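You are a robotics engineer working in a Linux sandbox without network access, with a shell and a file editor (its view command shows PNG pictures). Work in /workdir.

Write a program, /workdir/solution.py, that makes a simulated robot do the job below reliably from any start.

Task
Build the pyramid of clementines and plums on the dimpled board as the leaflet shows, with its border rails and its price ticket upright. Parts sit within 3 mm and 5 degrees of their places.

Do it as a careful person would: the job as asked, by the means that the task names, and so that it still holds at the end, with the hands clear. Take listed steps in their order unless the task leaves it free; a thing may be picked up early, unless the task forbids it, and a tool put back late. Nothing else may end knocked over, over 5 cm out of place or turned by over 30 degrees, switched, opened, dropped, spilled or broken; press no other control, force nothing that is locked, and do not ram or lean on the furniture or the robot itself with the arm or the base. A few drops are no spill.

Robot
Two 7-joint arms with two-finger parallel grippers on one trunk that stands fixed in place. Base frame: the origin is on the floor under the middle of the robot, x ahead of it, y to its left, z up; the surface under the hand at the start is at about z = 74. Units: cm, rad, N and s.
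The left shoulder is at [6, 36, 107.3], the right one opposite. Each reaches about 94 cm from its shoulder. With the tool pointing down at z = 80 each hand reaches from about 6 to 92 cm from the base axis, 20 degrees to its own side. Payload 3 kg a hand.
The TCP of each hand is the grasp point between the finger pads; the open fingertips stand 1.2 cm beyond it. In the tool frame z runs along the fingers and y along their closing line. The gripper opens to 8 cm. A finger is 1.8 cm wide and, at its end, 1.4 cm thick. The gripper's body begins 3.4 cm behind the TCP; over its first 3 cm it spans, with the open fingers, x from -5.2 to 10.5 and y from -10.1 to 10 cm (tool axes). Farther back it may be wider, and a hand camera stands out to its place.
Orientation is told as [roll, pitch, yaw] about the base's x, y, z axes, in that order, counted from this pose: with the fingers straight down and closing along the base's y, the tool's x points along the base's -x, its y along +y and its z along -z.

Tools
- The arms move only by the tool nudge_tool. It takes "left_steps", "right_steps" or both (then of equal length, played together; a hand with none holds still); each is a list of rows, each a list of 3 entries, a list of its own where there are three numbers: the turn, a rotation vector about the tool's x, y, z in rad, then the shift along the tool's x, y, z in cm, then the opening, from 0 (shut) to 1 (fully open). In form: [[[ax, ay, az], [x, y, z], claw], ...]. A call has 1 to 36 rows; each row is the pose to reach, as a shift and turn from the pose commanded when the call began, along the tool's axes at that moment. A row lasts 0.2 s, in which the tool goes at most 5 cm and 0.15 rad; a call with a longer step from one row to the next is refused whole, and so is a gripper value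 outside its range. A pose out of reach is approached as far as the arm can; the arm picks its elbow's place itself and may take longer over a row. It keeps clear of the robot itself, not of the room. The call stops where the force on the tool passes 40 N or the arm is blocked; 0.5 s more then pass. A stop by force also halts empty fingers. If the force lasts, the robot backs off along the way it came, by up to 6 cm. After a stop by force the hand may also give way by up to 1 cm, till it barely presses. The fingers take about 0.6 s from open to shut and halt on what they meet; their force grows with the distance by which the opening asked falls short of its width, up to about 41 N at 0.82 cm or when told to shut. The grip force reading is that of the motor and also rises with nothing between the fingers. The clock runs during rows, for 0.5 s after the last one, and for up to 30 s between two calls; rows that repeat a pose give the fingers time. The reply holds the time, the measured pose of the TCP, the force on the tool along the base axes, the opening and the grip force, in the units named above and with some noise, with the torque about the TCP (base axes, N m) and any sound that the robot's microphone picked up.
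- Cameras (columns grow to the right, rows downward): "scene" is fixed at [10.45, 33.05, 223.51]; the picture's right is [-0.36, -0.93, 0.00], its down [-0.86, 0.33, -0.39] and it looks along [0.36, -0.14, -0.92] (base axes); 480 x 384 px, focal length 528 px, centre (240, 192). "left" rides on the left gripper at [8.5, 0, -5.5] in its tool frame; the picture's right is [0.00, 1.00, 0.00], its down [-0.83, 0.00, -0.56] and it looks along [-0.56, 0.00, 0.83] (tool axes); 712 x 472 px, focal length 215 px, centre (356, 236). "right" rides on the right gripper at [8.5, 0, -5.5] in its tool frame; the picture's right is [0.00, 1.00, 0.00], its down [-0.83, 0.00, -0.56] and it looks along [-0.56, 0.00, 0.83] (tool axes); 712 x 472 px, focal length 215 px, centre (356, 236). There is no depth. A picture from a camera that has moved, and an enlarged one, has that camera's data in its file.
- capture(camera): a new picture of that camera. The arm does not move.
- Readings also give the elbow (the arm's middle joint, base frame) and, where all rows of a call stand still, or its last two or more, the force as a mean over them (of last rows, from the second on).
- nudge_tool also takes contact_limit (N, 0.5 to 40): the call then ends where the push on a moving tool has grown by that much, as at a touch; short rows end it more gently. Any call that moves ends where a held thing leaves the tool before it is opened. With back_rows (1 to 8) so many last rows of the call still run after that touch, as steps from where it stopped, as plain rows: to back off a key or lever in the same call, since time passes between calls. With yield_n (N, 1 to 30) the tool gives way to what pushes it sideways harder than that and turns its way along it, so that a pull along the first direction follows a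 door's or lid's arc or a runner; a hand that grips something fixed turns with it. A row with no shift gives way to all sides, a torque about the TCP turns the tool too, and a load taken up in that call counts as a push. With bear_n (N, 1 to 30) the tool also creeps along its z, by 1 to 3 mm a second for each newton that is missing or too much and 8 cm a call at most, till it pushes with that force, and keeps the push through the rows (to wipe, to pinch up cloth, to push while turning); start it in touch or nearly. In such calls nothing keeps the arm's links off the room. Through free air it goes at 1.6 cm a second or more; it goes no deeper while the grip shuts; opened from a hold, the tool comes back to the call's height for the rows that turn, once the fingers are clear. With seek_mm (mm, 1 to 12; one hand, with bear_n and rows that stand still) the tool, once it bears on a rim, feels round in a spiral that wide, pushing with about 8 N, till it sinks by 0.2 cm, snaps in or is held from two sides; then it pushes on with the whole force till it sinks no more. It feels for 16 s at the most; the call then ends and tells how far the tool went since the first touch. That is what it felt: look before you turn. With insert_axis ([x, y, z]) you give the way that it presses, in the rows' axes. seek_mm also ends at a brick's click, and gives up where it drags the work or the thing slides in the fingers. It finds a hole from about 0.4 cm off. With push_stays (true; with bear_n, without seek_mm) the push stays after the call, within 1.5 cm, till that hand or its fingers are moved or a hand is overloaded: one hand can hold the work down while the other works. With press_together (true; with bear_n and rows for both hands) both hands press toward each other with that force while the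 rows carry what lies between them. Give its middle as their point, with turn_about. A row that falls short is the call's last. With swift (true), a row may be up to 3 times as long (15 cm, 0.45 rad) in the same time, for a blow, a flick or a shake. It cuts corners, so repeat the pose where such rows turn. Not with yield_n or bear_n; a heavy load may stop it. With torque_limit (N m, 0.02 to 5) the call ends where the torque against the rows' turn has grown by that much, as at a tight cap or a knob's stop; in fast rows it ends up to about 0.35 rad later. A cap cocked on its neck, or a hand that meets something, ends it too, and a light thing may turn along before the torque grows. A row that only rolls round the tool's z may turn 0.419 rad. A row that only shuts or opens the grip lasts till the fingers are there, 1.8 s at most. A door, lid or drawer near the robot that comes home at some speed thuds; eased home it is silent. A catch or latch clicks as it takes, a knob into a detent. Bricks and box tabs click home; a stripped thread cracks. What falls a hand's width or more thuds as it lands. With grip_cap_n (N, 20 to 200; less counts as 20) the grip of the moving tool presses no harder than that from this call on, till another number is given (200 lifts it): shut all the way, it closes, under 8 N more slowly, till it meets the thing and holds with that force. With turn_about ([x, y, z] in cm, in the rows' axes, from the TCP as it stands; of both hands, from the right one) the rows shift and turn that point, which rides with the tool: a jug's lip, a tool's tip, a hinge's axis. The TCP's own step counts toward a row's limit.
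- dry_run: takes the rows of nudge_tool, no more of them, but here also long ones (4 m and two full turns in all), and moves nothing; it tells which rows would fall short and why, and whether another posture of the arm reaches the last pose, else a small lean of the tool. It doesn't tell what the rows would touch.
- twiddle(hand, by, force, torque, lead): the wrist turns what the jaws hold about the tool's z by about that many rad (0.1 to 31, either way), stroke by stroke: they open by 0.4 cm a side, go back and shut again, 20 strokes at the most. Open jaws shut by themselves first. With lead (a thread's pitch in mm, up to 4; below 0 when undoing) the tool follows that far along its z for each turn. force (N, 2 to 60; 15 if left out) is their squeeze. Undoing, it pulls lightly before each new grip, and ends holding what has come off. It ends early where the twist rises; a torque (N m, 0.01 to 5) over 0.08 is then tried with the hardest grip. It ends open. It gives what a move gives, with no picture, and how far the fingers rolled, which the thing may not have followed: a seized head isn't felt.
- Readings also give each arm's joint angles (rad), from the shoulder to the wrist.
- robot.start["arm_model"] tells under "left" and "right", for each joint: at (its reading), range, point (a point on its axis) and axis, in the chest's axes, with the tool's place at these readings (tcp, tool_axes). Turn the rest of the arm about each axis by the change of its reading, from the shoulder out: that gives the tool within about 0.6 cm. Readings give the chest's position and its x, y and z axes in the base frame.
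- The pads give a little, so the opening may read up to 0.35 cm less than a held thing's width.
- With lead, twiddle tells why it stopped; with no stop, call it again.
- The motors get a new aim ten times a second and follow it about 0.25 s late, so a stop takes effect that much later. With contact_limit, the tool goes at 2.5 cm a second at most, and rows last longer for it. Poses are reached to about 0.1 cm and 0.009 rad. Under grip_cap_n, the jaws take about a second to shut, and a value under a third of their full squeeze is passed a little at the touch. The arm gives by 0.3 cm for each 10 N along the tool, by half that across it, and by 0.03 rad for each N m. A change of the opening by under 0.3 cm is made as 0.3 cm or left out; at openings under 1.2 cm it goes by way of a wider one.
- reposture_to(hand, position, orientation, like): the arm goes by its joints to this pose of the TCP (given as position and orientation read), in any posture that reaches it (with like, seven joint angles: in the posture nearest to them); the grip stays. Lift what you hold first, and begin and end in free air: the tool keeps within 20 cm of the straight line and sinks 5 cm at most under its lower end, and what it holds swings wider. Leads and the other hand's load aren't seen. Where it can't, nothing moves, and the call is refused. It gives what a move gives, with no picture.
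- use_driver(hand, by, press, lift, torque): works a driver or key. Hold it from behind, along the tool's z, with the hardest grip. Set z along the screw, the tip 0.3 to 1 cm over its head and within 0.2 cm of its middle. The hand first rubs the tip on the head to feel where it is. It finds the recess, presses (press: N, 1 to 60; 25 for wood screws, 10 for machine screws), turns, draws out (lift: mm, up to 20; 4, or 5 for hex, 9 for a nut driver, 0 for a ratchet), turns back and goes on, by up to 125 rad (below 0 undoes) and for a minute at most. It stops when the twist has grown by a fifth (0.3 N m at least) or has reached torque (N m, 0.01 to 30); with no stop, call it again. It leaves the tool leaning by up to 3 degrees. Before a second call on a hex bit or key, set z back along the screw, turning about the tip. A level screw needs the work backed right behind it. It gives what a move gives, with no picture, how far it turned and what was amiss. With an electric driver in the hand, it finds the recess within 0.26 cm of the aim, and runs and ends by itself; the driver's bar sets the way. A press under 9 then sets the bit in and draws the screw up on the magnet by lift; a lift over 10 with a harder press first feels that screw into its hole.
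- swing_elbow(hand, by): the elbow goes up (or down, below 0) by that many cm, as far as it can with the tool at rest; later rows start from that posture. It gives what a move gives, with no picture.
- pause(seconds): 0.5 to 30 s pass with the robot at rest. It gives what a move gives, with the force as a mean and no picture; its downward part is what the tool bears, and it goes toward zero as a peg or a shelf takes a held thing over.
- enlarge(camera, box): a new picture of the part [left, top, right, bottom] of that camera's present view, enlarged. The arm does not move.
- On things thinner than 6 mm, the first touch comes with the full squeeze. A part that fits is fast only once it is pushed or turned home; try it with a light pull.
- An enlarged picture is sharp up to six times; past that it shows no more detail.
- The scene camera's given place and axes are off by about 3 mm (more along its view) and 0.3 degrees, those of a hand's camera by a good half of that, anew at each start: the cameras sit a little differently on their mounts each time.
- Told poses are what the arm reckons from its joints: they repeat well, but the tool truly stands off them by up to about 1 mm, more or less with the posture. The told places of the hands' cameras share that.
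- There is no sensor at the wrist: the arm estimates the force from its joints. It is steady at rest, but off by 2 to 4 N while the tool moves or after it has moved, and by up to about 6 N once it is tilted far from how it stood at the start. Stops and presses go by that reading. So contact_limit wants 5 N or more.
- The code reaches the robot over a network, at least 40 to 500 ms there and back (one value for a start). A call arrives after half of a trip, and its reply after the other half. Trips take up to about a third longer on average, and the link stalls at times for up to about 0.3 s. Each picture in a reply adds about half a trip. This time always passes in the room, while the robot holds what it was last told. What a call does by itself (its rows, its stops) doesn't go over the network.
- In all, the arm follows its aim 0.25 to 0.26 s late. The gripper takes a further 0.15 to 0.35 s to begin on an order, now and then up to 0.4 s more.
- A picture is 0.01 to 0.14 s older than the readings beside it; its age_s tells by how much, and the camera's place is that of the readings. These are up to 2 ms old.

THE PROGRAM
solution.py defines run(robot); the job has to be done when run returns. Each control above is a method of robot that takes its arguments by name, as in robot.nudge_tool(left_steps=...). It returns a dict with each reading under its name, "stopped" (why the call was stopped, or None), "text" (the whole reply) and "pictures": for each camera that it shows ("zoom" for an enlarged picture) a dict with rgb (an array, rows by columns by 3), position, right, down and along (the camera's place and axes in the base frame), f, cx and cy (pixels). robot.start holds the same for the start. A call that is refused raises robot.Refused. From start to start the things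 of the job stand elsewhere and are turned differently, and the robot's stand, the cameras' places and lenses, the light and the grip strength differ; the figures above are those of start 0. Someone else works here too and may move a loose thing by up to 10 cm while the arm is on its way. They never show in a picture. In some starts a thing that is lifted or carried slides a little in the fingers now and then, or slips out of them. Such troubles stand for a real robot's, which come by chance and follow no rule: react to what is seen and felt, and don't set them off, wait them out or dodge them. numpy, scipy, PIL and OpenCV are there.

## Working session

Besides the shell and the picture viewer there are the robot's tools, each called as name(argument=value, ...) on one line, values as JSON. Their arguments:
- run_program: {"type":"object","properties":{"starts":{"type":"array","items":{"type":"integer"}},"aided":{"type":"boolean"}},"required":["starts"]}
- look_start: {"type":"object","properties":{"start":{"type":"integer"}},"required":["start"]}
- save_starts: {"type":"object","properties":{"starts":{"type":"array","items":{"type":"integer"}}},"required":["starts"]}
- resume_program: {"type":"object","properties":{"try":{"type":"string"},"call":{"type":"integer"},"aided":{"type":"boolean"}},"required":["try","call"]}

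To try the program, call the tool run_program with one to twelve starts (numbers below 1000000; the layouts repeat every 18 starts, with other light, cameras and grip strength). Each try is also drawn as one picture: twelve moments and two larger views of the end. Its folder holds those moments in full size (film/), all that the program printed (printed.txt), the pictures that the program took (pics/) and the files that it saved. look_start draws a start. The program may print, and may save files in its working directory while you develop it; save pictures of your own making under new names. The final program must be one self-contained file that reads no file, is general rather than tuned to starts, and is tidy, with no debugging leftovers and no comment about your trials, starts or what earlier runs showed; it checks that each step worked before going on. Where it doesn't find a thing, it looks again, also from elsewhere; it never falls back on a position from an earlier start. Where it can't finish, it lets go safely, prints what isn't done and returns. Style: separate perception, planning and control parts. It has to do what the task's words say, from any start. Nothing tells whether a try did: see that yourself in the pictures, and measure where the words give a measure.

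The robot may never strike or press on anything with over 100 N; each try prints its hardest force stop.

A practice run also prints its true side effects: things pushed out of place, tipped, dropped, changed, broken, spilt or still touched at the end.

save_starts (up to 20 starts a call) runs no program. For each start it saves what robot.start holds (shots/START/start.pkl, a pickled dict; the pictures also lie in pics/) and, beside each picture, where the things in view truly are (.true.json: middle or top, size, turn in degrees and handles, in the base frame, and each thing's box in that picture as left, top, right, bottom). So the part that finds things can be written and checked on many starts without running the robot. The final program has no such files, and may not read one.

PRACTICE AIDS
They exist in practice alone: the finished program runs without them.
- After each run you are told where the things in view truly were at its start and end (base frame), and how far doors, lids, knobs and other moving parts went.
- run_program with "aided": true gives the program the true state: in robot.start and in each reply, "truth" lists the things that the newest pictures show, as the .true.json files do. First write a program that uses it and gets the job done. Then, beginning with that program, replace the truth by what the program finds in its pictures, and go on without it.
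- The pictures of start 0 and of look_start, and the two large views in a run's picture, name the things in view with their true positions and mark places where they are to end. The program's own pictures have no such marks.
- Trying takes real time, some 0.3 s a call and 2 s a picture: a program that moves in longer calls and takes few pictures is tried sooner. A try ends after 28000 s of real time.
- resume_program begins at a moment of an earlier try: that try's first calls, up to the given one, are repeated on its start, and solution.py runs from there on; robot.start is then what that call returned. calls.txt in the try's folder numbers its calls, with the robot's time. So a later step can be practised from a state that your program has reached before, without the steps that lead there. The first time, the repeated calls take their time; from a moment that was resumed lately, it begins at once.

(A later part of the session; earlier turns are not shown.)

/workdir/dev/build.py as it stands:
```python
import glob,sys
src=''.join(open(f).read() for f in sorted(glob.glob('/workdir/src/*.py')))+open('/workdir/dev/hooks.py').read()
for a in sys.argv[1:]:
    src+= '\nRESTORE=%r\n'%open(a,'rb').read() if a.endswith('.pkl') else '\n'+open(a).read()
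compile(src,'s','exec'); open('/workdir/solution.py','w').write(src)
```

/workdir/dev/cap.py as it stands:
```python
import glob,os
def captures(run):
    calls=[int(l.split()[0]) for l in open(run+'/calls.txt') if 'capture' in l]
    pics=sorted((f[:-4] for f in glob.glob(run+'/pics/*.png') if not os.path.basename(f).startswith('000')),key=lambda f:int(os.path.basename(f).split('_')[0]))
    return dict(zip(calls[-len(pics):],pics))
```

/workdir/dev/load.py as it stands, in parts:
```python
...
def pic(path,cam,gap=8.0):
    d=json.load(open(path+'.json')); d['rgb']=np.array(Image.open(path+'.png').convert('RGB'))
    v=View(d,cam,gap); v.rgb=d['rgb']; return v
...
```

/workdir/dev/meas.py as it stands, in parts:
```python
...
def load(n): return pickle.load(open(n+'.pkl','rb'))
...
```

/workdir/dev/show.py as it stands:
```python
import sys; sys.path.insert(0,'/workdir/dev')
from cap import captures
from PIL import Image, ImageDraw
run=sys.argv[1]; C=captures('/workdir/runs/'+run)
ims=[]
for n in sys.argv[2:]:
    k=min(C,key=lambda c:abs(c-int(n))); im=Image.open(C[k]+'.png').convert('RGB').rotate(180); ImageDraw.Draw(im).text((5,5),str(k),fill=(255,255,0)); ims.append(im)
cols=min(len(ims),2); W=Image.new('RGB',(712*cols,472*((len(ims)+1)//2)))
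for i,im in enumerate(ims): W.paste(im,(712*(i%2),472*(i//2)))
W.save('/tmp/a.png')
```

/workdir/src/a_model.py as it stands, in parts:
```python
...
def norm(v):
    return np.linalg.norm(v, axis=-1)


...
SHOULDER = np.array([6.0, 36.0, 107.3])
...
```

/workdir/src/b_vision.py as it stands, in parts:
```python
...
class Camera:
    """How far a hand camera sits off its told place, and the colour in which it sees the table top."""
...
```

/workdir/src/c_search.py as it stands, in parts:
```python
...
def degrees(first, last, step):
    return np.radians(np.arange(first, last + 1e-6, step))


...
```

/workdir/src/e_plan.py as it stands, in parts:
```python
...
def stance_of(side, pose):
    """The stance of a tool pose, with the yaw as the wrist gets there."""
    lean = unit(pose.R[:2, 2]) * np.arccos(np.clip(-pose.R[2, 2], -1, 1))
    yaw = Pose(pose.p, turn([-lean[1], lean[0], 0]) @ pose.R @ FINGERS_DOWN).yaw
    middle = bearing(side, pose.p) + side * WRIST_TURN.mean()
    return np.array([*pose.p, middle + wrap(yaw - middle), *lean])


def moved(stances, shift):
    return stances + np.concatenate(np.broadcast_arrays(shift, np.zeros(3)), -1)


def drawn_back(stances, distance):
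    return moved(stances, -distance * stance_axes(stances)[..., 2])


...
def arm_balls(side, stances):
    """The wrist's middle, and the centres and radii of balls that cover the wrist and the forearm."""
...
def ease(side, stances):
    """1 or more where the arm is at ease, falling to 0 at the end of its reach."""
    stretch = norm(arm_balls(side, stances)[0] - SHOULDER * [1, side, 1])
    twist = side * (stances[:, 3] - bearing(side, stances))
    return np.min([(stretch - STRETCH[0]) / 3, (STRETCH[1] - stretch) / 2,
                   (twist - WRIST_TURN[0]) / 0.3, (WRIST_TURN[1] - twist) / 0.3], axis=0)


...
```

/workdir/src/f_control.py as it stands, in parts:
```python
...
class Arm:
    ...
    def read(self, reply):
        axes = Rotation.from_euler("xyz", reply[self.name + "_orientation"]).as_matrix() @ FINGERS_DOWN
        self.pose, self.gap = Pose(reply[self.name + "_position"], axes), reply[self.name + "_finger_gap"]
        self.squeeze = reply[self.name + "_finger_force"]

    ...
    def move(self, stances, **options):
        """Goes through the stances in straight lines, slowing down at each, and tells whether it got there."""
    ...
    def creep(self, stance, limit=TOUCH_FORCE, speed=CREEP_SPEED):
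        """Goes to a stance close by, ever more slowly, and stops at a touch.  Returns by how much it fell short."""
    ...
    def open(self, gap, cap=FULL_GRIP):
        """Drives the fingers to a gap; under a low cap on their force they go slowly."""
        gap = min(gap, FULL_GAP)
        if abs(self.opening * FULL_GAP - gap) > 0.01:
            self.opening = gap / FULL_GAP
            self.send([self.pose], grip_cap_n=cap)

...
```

View /tmp/a.png

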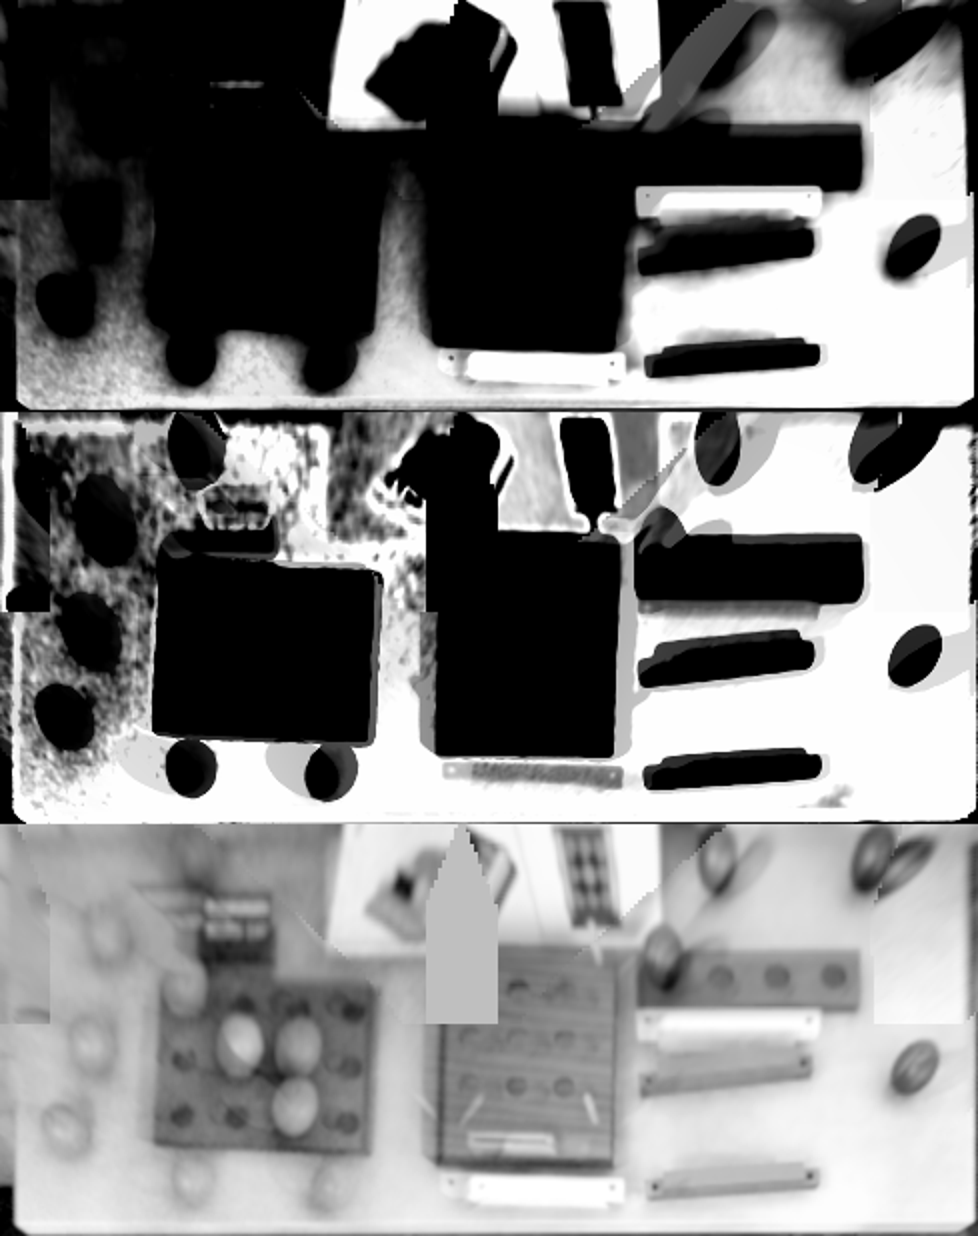

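```bash
cd /workdir && cat runs/063_start343/printed.txt; echo; awk '{print $1,$2,$4}' runs/063_start343/calls.txt | tail -90 | tr '\n' ';'; echo; cat runs/063_start349/printed.txt; awk '{print $1,$2,$4}' runs/063_start349/calls.txt | tail -110 | tr '\n' ';'; ls runs/063_start349 runs/063_start349/film
```

```text
Not finished: the clementine could not be put in its place.  Still to be placed: clementine, ticket.

313 656.9 nudge_tool;314 658.1 nudge_tool;315 662.0 nudge_tool;316 665.7 nudge_tool;317 665.9 capture;318 667.3 nudge_tool;319 670.8 nudge_tool;320 672.1 nudge_tool;321 673.6 nudge_tool;322 673.8 capture;323 675.5 nudge_tool;324 681.5 nudge_tool;325 682.9 nudge_tool;326 687.0 nudge_tool;327 687.2 capture;328 688.4 nudge_tool;329 692.1 nudge_tool;330 694.0 nudge_tool;331 695.0 nudge_tool;332 698.3 nudge_tool;333 702.4 nudge_tool;334 708.1 nudge_tool;335 708.2 capture;336 709.5 nudge_tool;337 713.0 nudge_tool;338 714.3 nudge_tool;339 715.8 nudge_tool;340 715.9 capture;341 721.2 nudge_tool;342 725.5 nudge_tool;343 729.5 nudge_tool;344 735.1 nudge_tool;345 736.5 nudge_tool;346 740.5 nudge_tool;347 740.7 capture;348 742.3 nudge_tool;349 744.8 nudge_tool;350 747.7 nudge_tool;351 751.5 nudge_tool;352 756.8 nudge_tool;353 760.7 nudge_tool;354 762.4 nudge_tool;355 766.2 nudge_tool;356 766.4 capture;357 767.5 nudge_tool;358 770.4 nudge_tool;359 773.5 nudge_tool;360 777.5 nudge_tool;361 783.0 nudge_tool;362 787.2 nudge_tool;363 792.6 nudge_tool;364 796.7 nudge_tool;365 796.9 capture;366 798.0 nudge_tool;367 800.7 nudge_tool;368 803.6 nudge_tool;369 808.1 nudge_tool;370 814.0 nudge_tool;371 817.8 nudge_tool;372 819.7 nudge_tool;373 823.7 nudge_tool;374 823.9 capture;375 825.0 nudge_tool;376 827.9 nudge_tool;377 830.9 nudge_tool;378 835.0 nudge_tool;379 840.7 nudge_tool;380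 844.9 nudge_tool;381 850.2 nudge_tool;382 854.3 nudge_tool;383 854.4 capture;384 856.0 nudge_tool;385 858.4 nudge_tool;386 861.3 nudge_tool;387 865.4 nudge_tool;388 871.7 nudge_tool;389 875.5 nudge_tool;390 877.2 nudge_tool;391 881.1 nudge_tool;392 881.3 capture;393 882.4 nudge_tool;394 885.1 nudge_tool;395 888.2 nudge_tool;396 892.2 nudge_tool;397 897.8 nudge_tool;398 902.0 nudge_tool;399 906.3 nudge_tool;400 910.2 nudge_tool;401 911.1 nudge_tool;402 912.5 nudge_tool;
Not finished: the white rail could not be put in its place.  Still to be placed: white rail, clementine, clementine, clementine, clementine, clementine, clementine, clementine, clementine, clementine, plum, plum, plum, plum, clementine, ticket.
52 126.2 capture;53 127.6 nudge_tool;54 131.2 nudge_tool;55 132.5 nudge_tool;56 134.5 nudge_tool;57 135.8 nudge_tool;58 137.2 nudge_tool;59 137.3 capture;60 142.3 nudge_tool;61 146.8 nudge_tool;62 147.8 nudge_tool;63 148.6 nudge_tool;64 148.8 capture;65 153.0 nudge_tool;66 154.0 nudge_tool;67 155.4 nudge_tool;68 160.2 nudge_tool;69 164.6 nudge_tool;70 165.8 nudge_tool;71 166.0 capture;72 167.2 nudge_tool;73 173.2 nudge_tool;74 173.4 capture;75 174.8 nudge_tool;76 176.2 nudge_tool;77 176.3 capture;78 180.6 nudge_tool;79 181.6 nudge_tool;80 182.8 nudge_tool;81 183.0 capture;82 184.2 nudge_tool;83 187.6 nudge_tool;84 188.9 nudge_tool;85 190.3 nudge_tool;86 192.3 nudge_tool;87 194.5 pause;88 197.1 pause;89 203.0 nudge_tool;90 204.4 nudge_tool;91 204.6 capture;92 213.2 nudge_tool;93 214.4 nudge_tool;94 214.6 capture;95 218.4 nudge_tool;96 219.8 nudge_tool;97 221.7 nudge_tool;98 222.8 nudge_tool;99 222.9 capture;100 224.2 nudge_tool;101 227.8 nudge_tool;102 229.0 nudge_tool;103 230.5 nudge_tool;104 234.8 nudge_tool;105 235.8 nudge_tool;106 236.0 capture;107 237.2 nudge_tool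;108 243.2 nudge_tool;109 243.4 capture;110 244.8 nudge_tool;111 246.2 nudge_tool;112 246.3 capture;113 250.7 nudge_tool;114 251.9 nudge_tool;115 252.1 capture;116 255.7 nudge_tool;117 257.8 pause;118 259.3 nudge_tool;119 259.5 capture;120 263.2 nudge_tool;121 264.6 nudge_tool;122 265.7 nudge_tool;123 265.9 capture;124 269.6 nudge_tool;125 271.7 pause;126 273.1 nudge_tool;127 273.4 capture;128 277.1 nudge_tool;129 279.2 pause;130 280.7 nudge_tool;131 280.9 capture;132 284.6 nudge_tool;133 286.7 pause;134 288.1 nudge_tool;135 289.5 nudge_tool;136 289.6 capture;137 291.1 nudge_tool;138 291.2 capture;139 292.7 nudge_tool;140 292.8 capture;141 294.4 nudge_tool;142 294.6 capture;143 296.2 nudge_tool;144 296.3 capture;145 297.8 nudge_tool;146 297.9 capture;147 299.5 nudge_tool;148 299.6 capture;149 303.4 nudge_tool;150 305.6 pause;151 307.0 nudge_tool;152 308.4 nudge_tool;153 308.6 capture;154 312.4 nudge_tool;155 314.5 pause;156 315.9 nudge_tool;157 317.3 nudge_tool;158 319.4 pause;159 322.1 pause;160 327.1 nudge_tool;161 328.6 nudge_tool;runs/063_start349:
calls.txt
film
film.png
pics
printed.txt
solution.py

runs/063_start349/film:
00_0s.png
01_18s.png
02_45s.png
03_66s.png
04_92s.png
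05_115s.png
06_131s.png
07_165s.png
08_194s.png
09_243s.png
10_287s.png
11_329s.png
```

```bash
cd /workdir && python3 dev/show.py 063_start349 81 91 115 119 123 153 && cp /tmp/a.png /tmp/b.png && python3 dev/show.py 063_start343 347 356 365 374
```

```text
(no output)
```

View /tmp/b.png

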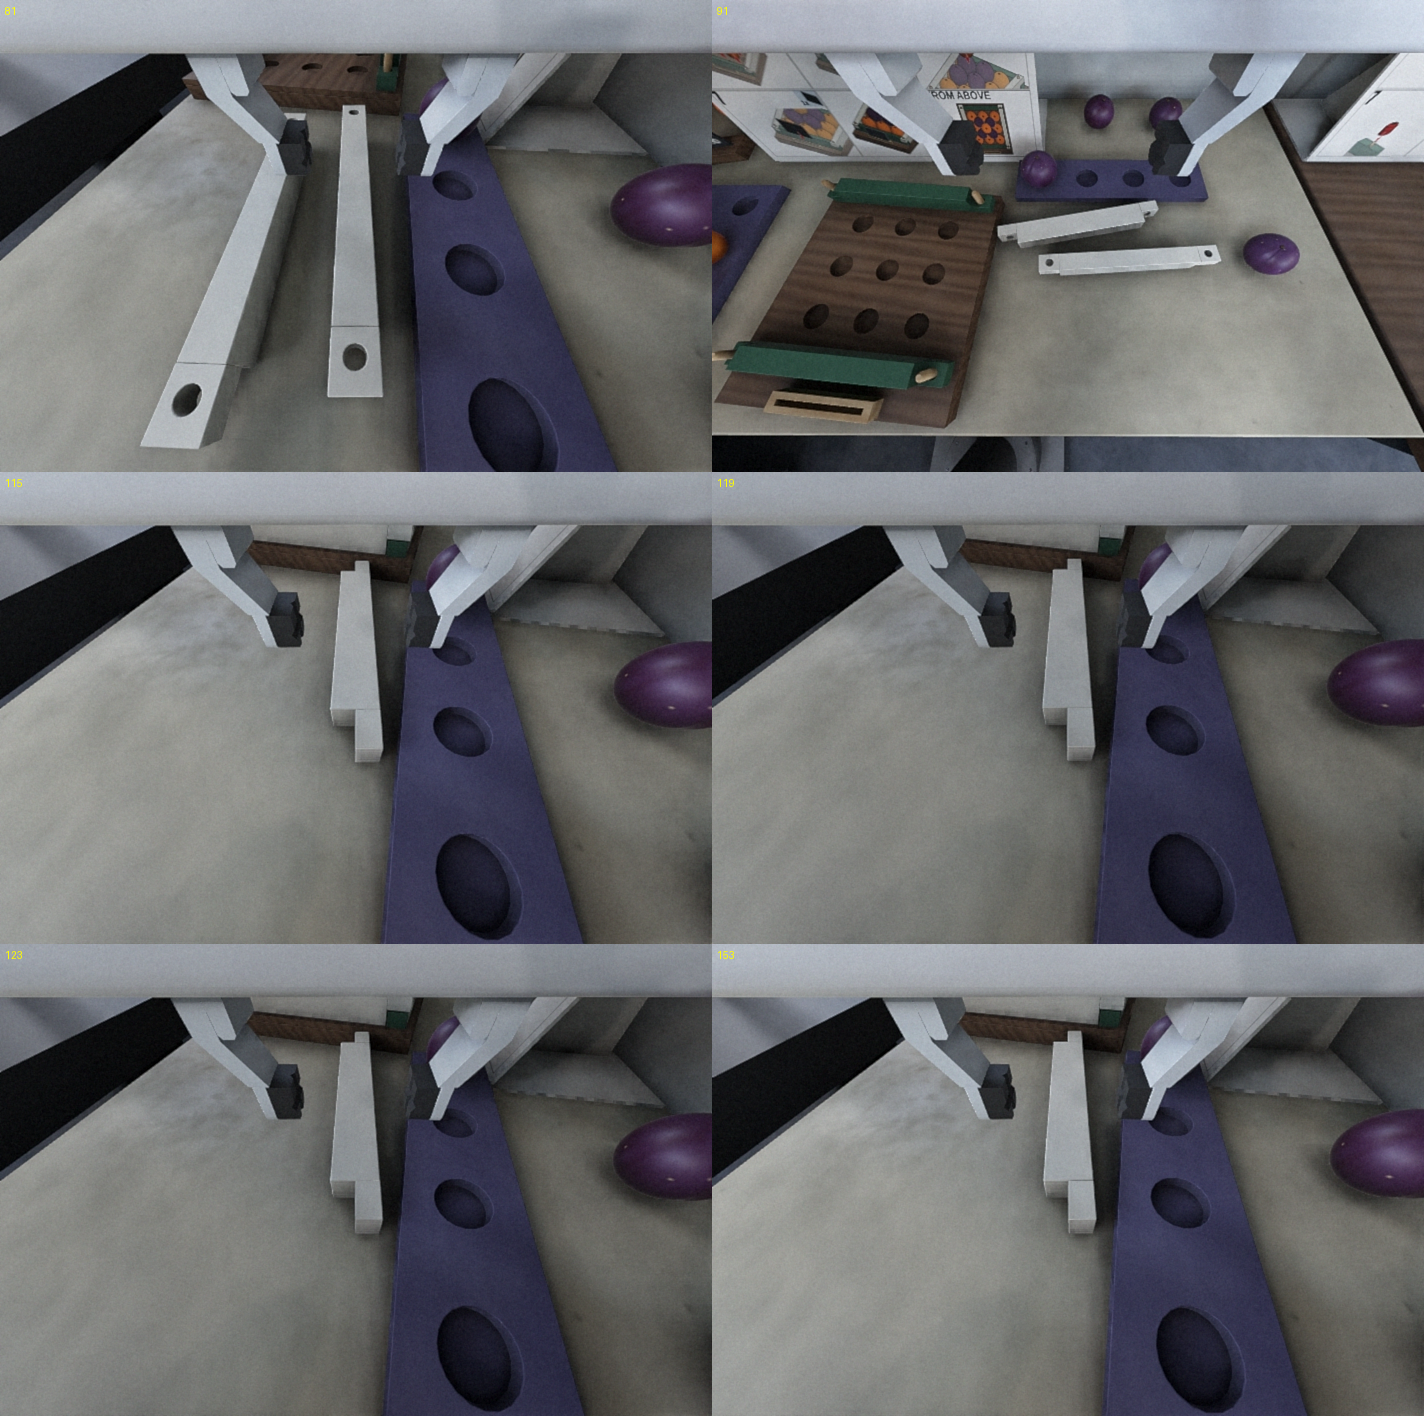

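View /tmp/a.png

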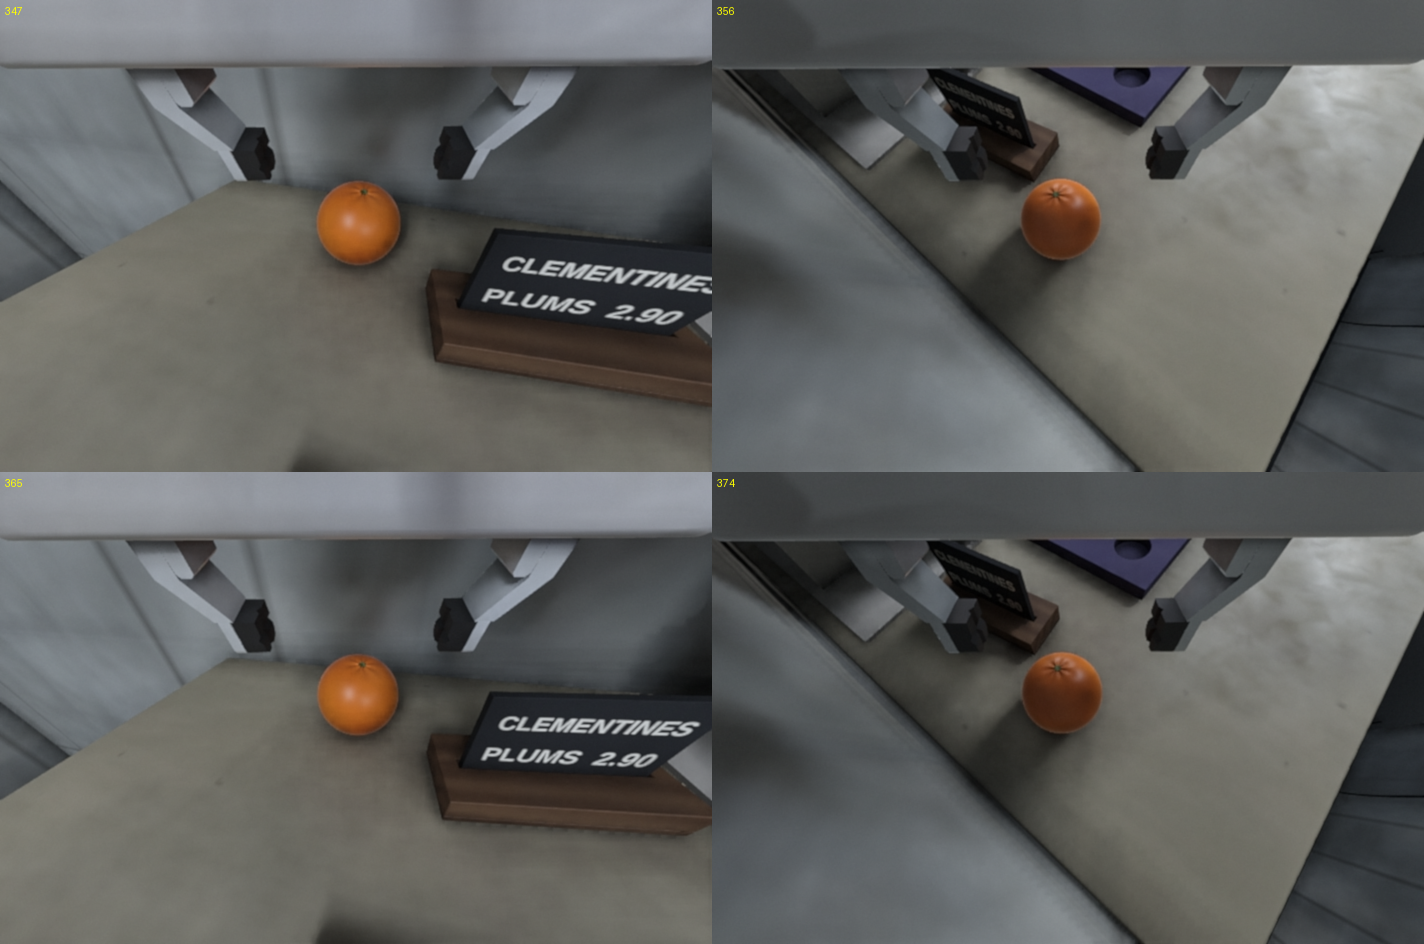

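```bash
cd /workdir && python3 - <<'E'
import json
for c in ('scene','left','right'):
  for t in json.load(open('/workdir/shots/1/pics/000_%s.true.json'%c))['things']: 
    if t['name'].startswith(('clem','price','tick')): print(c,t['name'],t.get('centre'))
E
ls runs | grep -E "start(1|19|37|55|217|235|253|307|325|343)$"
cat > /tmp/t.py <<'E'
exec(open('/workdir/dev/load.py').read())
import sys; sys.path.insert(0,'/workdir/dev')
from cap import captures
C=captures('/workdir/runs/063_start343')
for n in (347,356,365,374,383,392):
    v=pic(C[n],Camera()); st=stance_of(1,v.tool); print(n,st[:3],np.degrees(st[3:]),ease(1,st[None]), norm(arm_balls(1,drawn_back(st,-4.5)[None])[0]-SHOULDER))
E
python3 /tmp/t.py
```

```text
scene clementine [56.5, 69.4, 76.4]
scene clementine [49.1, 57.7, 76.4]
scene clementine [58.4, 40.9, 77.1]
scene clementine [58.5, 34.1, 77.1]
scene clementine [64.8, 54.7, 77.1]
scene clementine [64.9, 47.9, 77.1]
scene clementine [65.1, 41.1, 77.1]
scene clementine [86.2, 59.1, 76.4]
scene clementine [64.0, 66.8, 76.4]
scene clementine [48.5, 34.4, 76.4]
left clementine [56.5, 69.4, 76.4]
left clementine [49.1, 57.7, 76.4]
left clementine [58.4, 40.9, 77.1]
left clementine [58.5, 34.1, 77.1]
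left clementine [64.8, 54.7, 77.1]
left clementine [64.9, 47.9, 77.1]
left clementine [65.1, 41.1, 77.1]
left clementine [86.2, 59.1, 76.4]
left clementine [64.0, 66.8, 76.4]
left clementine [48.5, 34.4, 76.4]
right clementine [56.5, 69.4, 76.4]
right clementine [49.1, 57.7, 76.4]
right clementine [58.4, 40.9, 77.1]
right clementine [58.5, 34.1, 77.1]
right clementine [64.8, 54.7, 77.1]
right clementine [64.9, 47.9, 77.1]
right clementine [65.1, 41.1, 77.1]
right clementine [86.2, 59.1, 76.4]
right clementine [64.0, 66.8, 76.4]
right clementine [48.5, 34.4, 76.4]
002_start1
008_start1
024_start19
026_start37
034_start55
040_start307
048_start325
056_start325
063_start343
347 [85.05 59.13 81.09] [17.44 17.81  4.85] [1.45] [70.22]
356 [84.7  58.86 81.24] [-140.2    15.46    8.19] [1.48] [70.04]
365 [84.78 59.   81.31] [12.69 17.32  5.  ] [1.55] [69.96]
374 [84.66 58.7  81.23] [-140.37   15.62    8.44] [1.54] [69.92]
383 [84.63 58.04 81.25] [ 8.51 17.34  5.62] [1.77] [69.55]
392 [84.67 58.83 81.2 ] [-139.93   15.57    8.88] [1.53] [69.96]
```

```bash
cd /workdir && grep -h -A3 "seize clementine \[8[4-7]" runs/0{24_start19,26_start37,34_start55,40_start307,48_start325,56_start325}/log.txt 2>/dev/null | cut -c1-200; cat > dev/x7.py <<'E'
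def run(robot):
    arm = Arm(robot, 1)
    arm.opening = arm.gap / 8
    print(arm.stance, arm.gap, robot.start.get("left_joint angles"), robot.start.get("left_elbow"))
    class R:
        def __getattr__(s, k):
            def g(**kw):
                r = getattr(robot, k)(**kw); print(r["text"][:900]); return r
            return g
    arm.robot = R()
    goal = drawn_back(arm.stance, -4.6)
    print("short", arm.creep(goal), arm.stance - goal)
    print(robot.start["arm_model"]["left"] if "arm_model" in robot.start else None)
E
python3 dev/build.py dev/x7.py
```

```text
[318 733]  seize clementine [86.12 59.28 76.78] yaw 39 lean [16. 11.] gap 7.9 hold [-0.   -0.33  0.6 ] cost 2.67
[328 765]   gripped 4.67 15.1 [-0.04 -0.03 -0.04]
[331 773]  put [ 0.    0.   10.22] [60.66 15.52 84.89] yaw 0 lean [0. 0.] gap 5.6 hold [-0.    0.    0.59] cost 0.40
[339 792] == placed 18 setbacks 0 missing 0
--
[220 470]  seize clementine [85.61 58.8  76.99] yaw 45 lean [17. 17.] gap 7.2 hold [0.  0.  0.5] cost 1.28
[228 490]   gripped 4.71 11.8 [0.07 0.04 0.04]
[230 493]  put [5.6  5.6  4.31] [66.09 21.15 80.7 ] yaw 46 lean [0. 0.] gap 5.6 hold [0.  0.  0.5] cost 2.18
[238 511] == placed 12 setbacks 0 missing 0
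--
[233 458]  seize clementine [85.77 58.8  77.11] yaw 29 lean [17. 17.] gap 7.2 hold [0.  0.  0.5] cost 1.44
[241 477]   gripped 4.65 14.5 [0.04 0.06 0.01]
[243 480]  put [5.6  5.6  4.31] [65.52 21.06 80.19] yaw -44 lean [11. 12.] gap 5.6 hold [0.  0.  0.5] cost 2.18
[247 490]  put [5.6  5.6  4.31] [65.54 21.28 80.85] yaw -44 lean [0. 0.] gap 5.6 hold [-0.18  0.01  0.64] cost 2.13
--
[226 443]  seize clementine [85.87 58.7  77.02] yaw 45 lean [17. 17.] gap 7.2 hold [0.  0.  0.5] cost 1.44
[234 461]   gripped 4.73 10.8 [ 0.04  0.   -0.  ]
[236 463]  put [5.6  5.6  4.31] [65.79 21.02 80.77] yaw 46 lean [0. 0.] gap 5.6 hold [0.  0.  0.5] cost 2.18
[240 474]   board 0.84 [-0.02  0.05 -0.03] 0.07
```

resume_program(try="063_start343", call=347)

```text
start 343: the program ran to its end; ended at 743 s after 1 calls; force stops 0; side effects: none; picture: runs/064_start343/film.png
truly, at the start (base frame, cm): dimpled display board middle [60.7, 14.2, 76.7], turned 1.0 degrees; green border rail middle [52.0, -18.1, 75.4], turned -96.0 degrees; green border rail middle [57.6, -11.6, 75.4], turned -95.0 degrees; white border rail middle [62.8, -13.7, 75.4], turned -94.0 degrees; white border rail middle [67.9, -12.7, 75.4], turned -92.0 degrees; clementine middle [56.5, 69.4, 76.4], turned 101.0 degrees; clementine middle [49.1, 57.8, 76.4], turned -118.0 degrees; clementine middle [58.4, 40.9, 77.1], turned 96.0 degrees; clementine middle [58.5, 34.1, 77.1], turned 14.0 degrees; clementine middle [64.8, 54.7, 77.1], turned -70.0 degrees; clementine middle [64.9, 47.9, 77.1], turned 50.0 degrees; clementine middle [65.1, 41.1, 77.1], turned 58.0 degrees; clementine middle [86.2, 59.1, 76.4], turned -96.0 degrees; clementine middle [63.9, 66.8, 76.4], turned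 171.0 degrees; clementine middle [48.5, 34.5, 76.4], turned -6.0 degrees; plum middle [76.3, -8.0, 77.1], turned 143.0 degrees
truly, at the end (base frame, cm): dimpled display board middle [60.8, 14.2, 76.7], turned 1.0 degrees; green border rail middle [60.9, 6.1, 77.6], turned -179.0 degrees; green border rail middle [60.5, 24.9, 77.6], turned -179.0 degrees; white border rail middle [51.4, 15.3, 77.6], turned -89.0 degrees; white border rail middle [70.1, 15.6, 77.6], turned -89.0 degrees; clementine middle [66.5, 10.0, 78.4], turned 91.0 degrees; clementine middle [60.8, 15.5, 78.3], turned -117.0 degrees; clementine middle [60.8, 9.9, 78.3], turned 67.0 degrees; clementine middle [55.1, 15.4, 78.3], turned -17.0 degrees; clementine middle [55.3, 9.8, 78.3], turned -67.0 degrees; clementine middle [55.0, 21.0, 78.3], turned 51.0 degrees; clementine middle [66.4, 15.6, 78.3], turned 118.0 degrees; clementine middle [86.2, 59.1, 76.4], turned -96.0 degrees; clementine middle [66.2, 21.2, 78.3], turned 174.0 degrees; clementine middle [60.7, 21.1, 78.3], turned -95.0 degrees; plum middle [57.9, 18.2, 81.3], turned 125.0 degrees
[85.04 59.06 81.1   0.31  0.31  0.09] 7.85 [-2.81, -1.583, 1.796, 1.04, 1.618, 1.08, -0.447] [38.5, 33.4, 105.1]
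t: 743.1
left_position: [85.79, 59.23, 78.19]
left_orientation: [-0.012, -0.321, 0.307]
left_contact_force: [0.4, -1.4, 0.2]
left_moment: [0.25, 0.06, -0.01]
left_finger_gap: 7.85
left_finger_force: 0.1
left_joint angles: [-2.861, -1.723, 1.653, 0.929, 1.778, 1.119, -0.394]
left_elbow: [38.21, 35.3, 101.89]
left hand out of reach, approached as far as the arm can: row 8 (row 8: joint 1, 2 at its end (1 is at the shoulder); short by 0.5 cm and 0.0 rad)
right_position: [36.05, -41.93, 108.0]
right_orientation: [-0.002, -0.007, 0.0]
right_contact_force: [2.4, -0.8, 1.6]
right_moment: [0.15, 0.28, 0.14]
right_finger_gap: 5.65
right_finger_force: 0.1
right_joint angles: [-0.372, -0.813, 0.159, 2.751, 0.124, 1.194, -0.307]
right_elbow: [-9.7, -28.5, 134.89]
left joints allow a turn about the tool's z of: [3.142, -2.443]
chest position: [-0.01, 0.02, 107.28]
chest axes: [[1.0, 0.0, 0.0], [0.0, 
[0 743]    ! left  ['left hand out of reach, approached as far as the arm can: row 8 (row 8: joint 1, 2 at its end (1 is at the shoulder); short by 0.5 cm and 0.0 rad)'] off [-0.65 -0.22  1.45] F [0.4, -1.4, 0.2] gap 7.85
short 1.6079388432845498 [-0.65 -0.22  1.45  0.    0.    0.  ]
{'at': [0.0377, -0.16022, -0.05725, 2.20243, -0.0103, 1.09764, -0.01257], 'range': [[-2.86234, 2.86234], [-1.72788, 1.72788], [-2.86234, 2.86234], [0.10472, 3.03687], [-2.86234, 2.86234], [-0.57596, 3.12414], [-3.64774, 2.07694]], 'point': [[6.0, 36.0, 0.0], [6.0, 36.0, 0.0], [0.96, 36.19, 31.2], [9.11, 36.36, 32.51], [47.06, 36.98, 22.41], [47.06, 36.98, 22.41], [55.87, 37.1, 11.72]], 'axis': [[0.0, 0.0, -1.0], [0.0376, 0.9993, 0.0], [0.1594, -0.006, -0.9872], [-0.0188, 0.9998, -0.0091], [-0.8907, -0.0126, 0.4543], [-0.0142, 0.9999, 0.0001], [-0.0015, -0.0001, 1.0]], 'slides': [False, False, False, False, False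, False, False], 'tcp': [55.89, 37.1, 1.72], 'tool_axes': [[-1.0, -0.0016, -0.0015], [-0.0016, 1.0, 0.0001], [0.0015, 0.0001, -1.0]]}
```

```bash
cd /workdir && cat > dev/x7.py <<'E'
def run(robot):
    arm = Arm(robot, 1)
    arm.opening = arm.gap / 8
    class R:
        def __getattr__(s, k):
            def g(**kw):
                r = getattr(robot, k)(**kw)
                print(k, r["t"], r["left_position"], r["left_joint angles"], r["left_elbow"], r["stopped"], [l[:200] for l in r["text"].split("\n") if not l.startswith(("left_", "right_", "chest", "t:", "left joints", "right joints"))])
                return r
            return g
    arm.robot = R()
    gate = arm.stance
    arm.move([moved(gate, np.array([-10, 0, 8.]))])
    arm.move([np.array([36.0, 42.0, 108.0, 0, 0, 0])])
    like = robot.start["arm_model"]["left"]["at"]
    arm.read(arm.robot.reposture_to(hand="left", position=[36.0, 42.0, 108.0], orientation=[0, 0, 0], like=like))
    arm.move([moved(gate, np.array([-10, 0, 8.]))])
    arm.move([gate])
    goal = drawn_back(arm.stance, -4.6)
    print("short", arm.creep(goal), arm.stance - goal)
E
python3 dev/build.py dev/x7.py
```

```text
(no output)
```

resume_program(try="063_start343", call=347)

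```text
start 343: the program ran to its end; ended at 764 s after 6 calls; force stops 0; side effects: none; picture: runs/065_start343/film.png
truly, at the start (base frame, cm): dimpled display board middle [60.7, 14.2, 76.7], turned 1.0 degrees; green border rail middle [52.0, -18.1, 75.4], turned -96.0 degrees; green border rail middle [57.6, -11.6, 75.4], turned -95.0 degrees; white border rail middle [62.8, -13.7, 75.4], turned -94.0 degrees; white border rail middle [67.9, -12.7, 75.4], turned -92.0 degrees; clementine middle [56.5, 69.4, 76.4], turned 101.0 degrees; clementine middle [49.1, 57.8, 76.4], turned -118.0 degrees; clementine middle [58.4, 40.9, 77.1], turned 96.0 degrees; clementine middle [58.5, 34.1, 77.1], turned 14.0 degrees; clementine middle [64.8, 54.7, 77.1], turned -70.0 degrees; clementine middle [64.9, 47.9, 77.1], turned 50.0 degrees; clementine middle [65.1, 41.1, 77.1], turned 58.0 degrees; clementine middle [86.2, 59.1, 76.4], turned -96.0 degrees; clementine middle [63.9, 66.8, 76.4], turned 171.0 degrees; clementine middle [48.5, 34.5, 76.4], turned -6.0 degrees; plum middle [76.3, -8.0, 77.1], turned 143.0 degrees
truly, at the end (base frame, cm): dimpled display board middle [60.8, 14.2, 76.7], turned 1.0 degrees; green border rail middle [60.9, 6.1, 77.6], turned -179.0 degrees; green border rail middle [60.5, 24.9, 77.6], turned -179.0 degrees; white border rail middle [51.4, 15.3, 77.6], turned -89.0 degrees; white border rail middle [70.1, 15.6, 77.6], turned -89.0 degrees; clementine middle [66.5, 10.0, 78.4], turned 91.0 degrees; clementine middle [60.8, 15.5, 78.3], turned -117.0 degrees; clementine middle [60.8, 9.9, 78.3], turned 67.0 degrees; clementine middle [55.1, 15.4, 78.3], turned -17.0 degrees; clementine middle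 [55.3, 9.8, 78.3], turned -67.0 degrees; clementine middle [55.0, 21.0, 78.3], turned 51.0 degrees; clementine middle [66.4, 15.6, 78.3], turned 118.0 degrees; clementine middle [86.2, 59.1, 76.4], turned -96.0 degrees; clementine middle [66.2, 21.2, 78.3], turned 174.0 degrees; clementine middle [60.7, 21.1, 78.3], turned -95.0 degrees; plum middle [57.9, 18.2, 81.3], turned 125.0 degrees
nudge_tool 743.3 [75.1, 59.0, 89.1] [-2.491, -1.377, 1.74, 1.634, 1.6, 1.147, -0.71] [35.8, 23.51, 112.01] None []
nudge_tool 749.4 [35.97, 42.0, 107.96] [-1.424, -1.405, 0.873, 2.66, 0.873, 1.721, -1.052] [7.79, 5.1, 117.68] None []
reposture_to 752.1 [36.03, 42.04, 108.03] [-0.243, -0.799, 0.038, 2.749, 0.033, 1.19, -0.227] [-10.3, 31.6, 135.21] None []
nudge_tool 758.2 [74.95, 58.99, 88.98] [-0.321, 0.632, -0.002, 1.747, 0.045, 0.44, -0.059] [30.02, 44.0, 127.9] None []
nudge_tool 760.7 [85.07, 59.14, 80.99] [-0.272, 1.098, -0.019, 1.119, 0.033, 0.607, 0.005] [36.71, 44.69, 114.41] None []
nudge_tool 764.4 [86.4, 59.55, 76.69] [-0.276, 1.276, -0.019, 0.899, 0.031, 0.648, 0.007] [37.4, 44.99, 108.6] None []
short 0.08999103320501148 [-0.05  0.02  0.07 -0.    0.   -0.  ]
```

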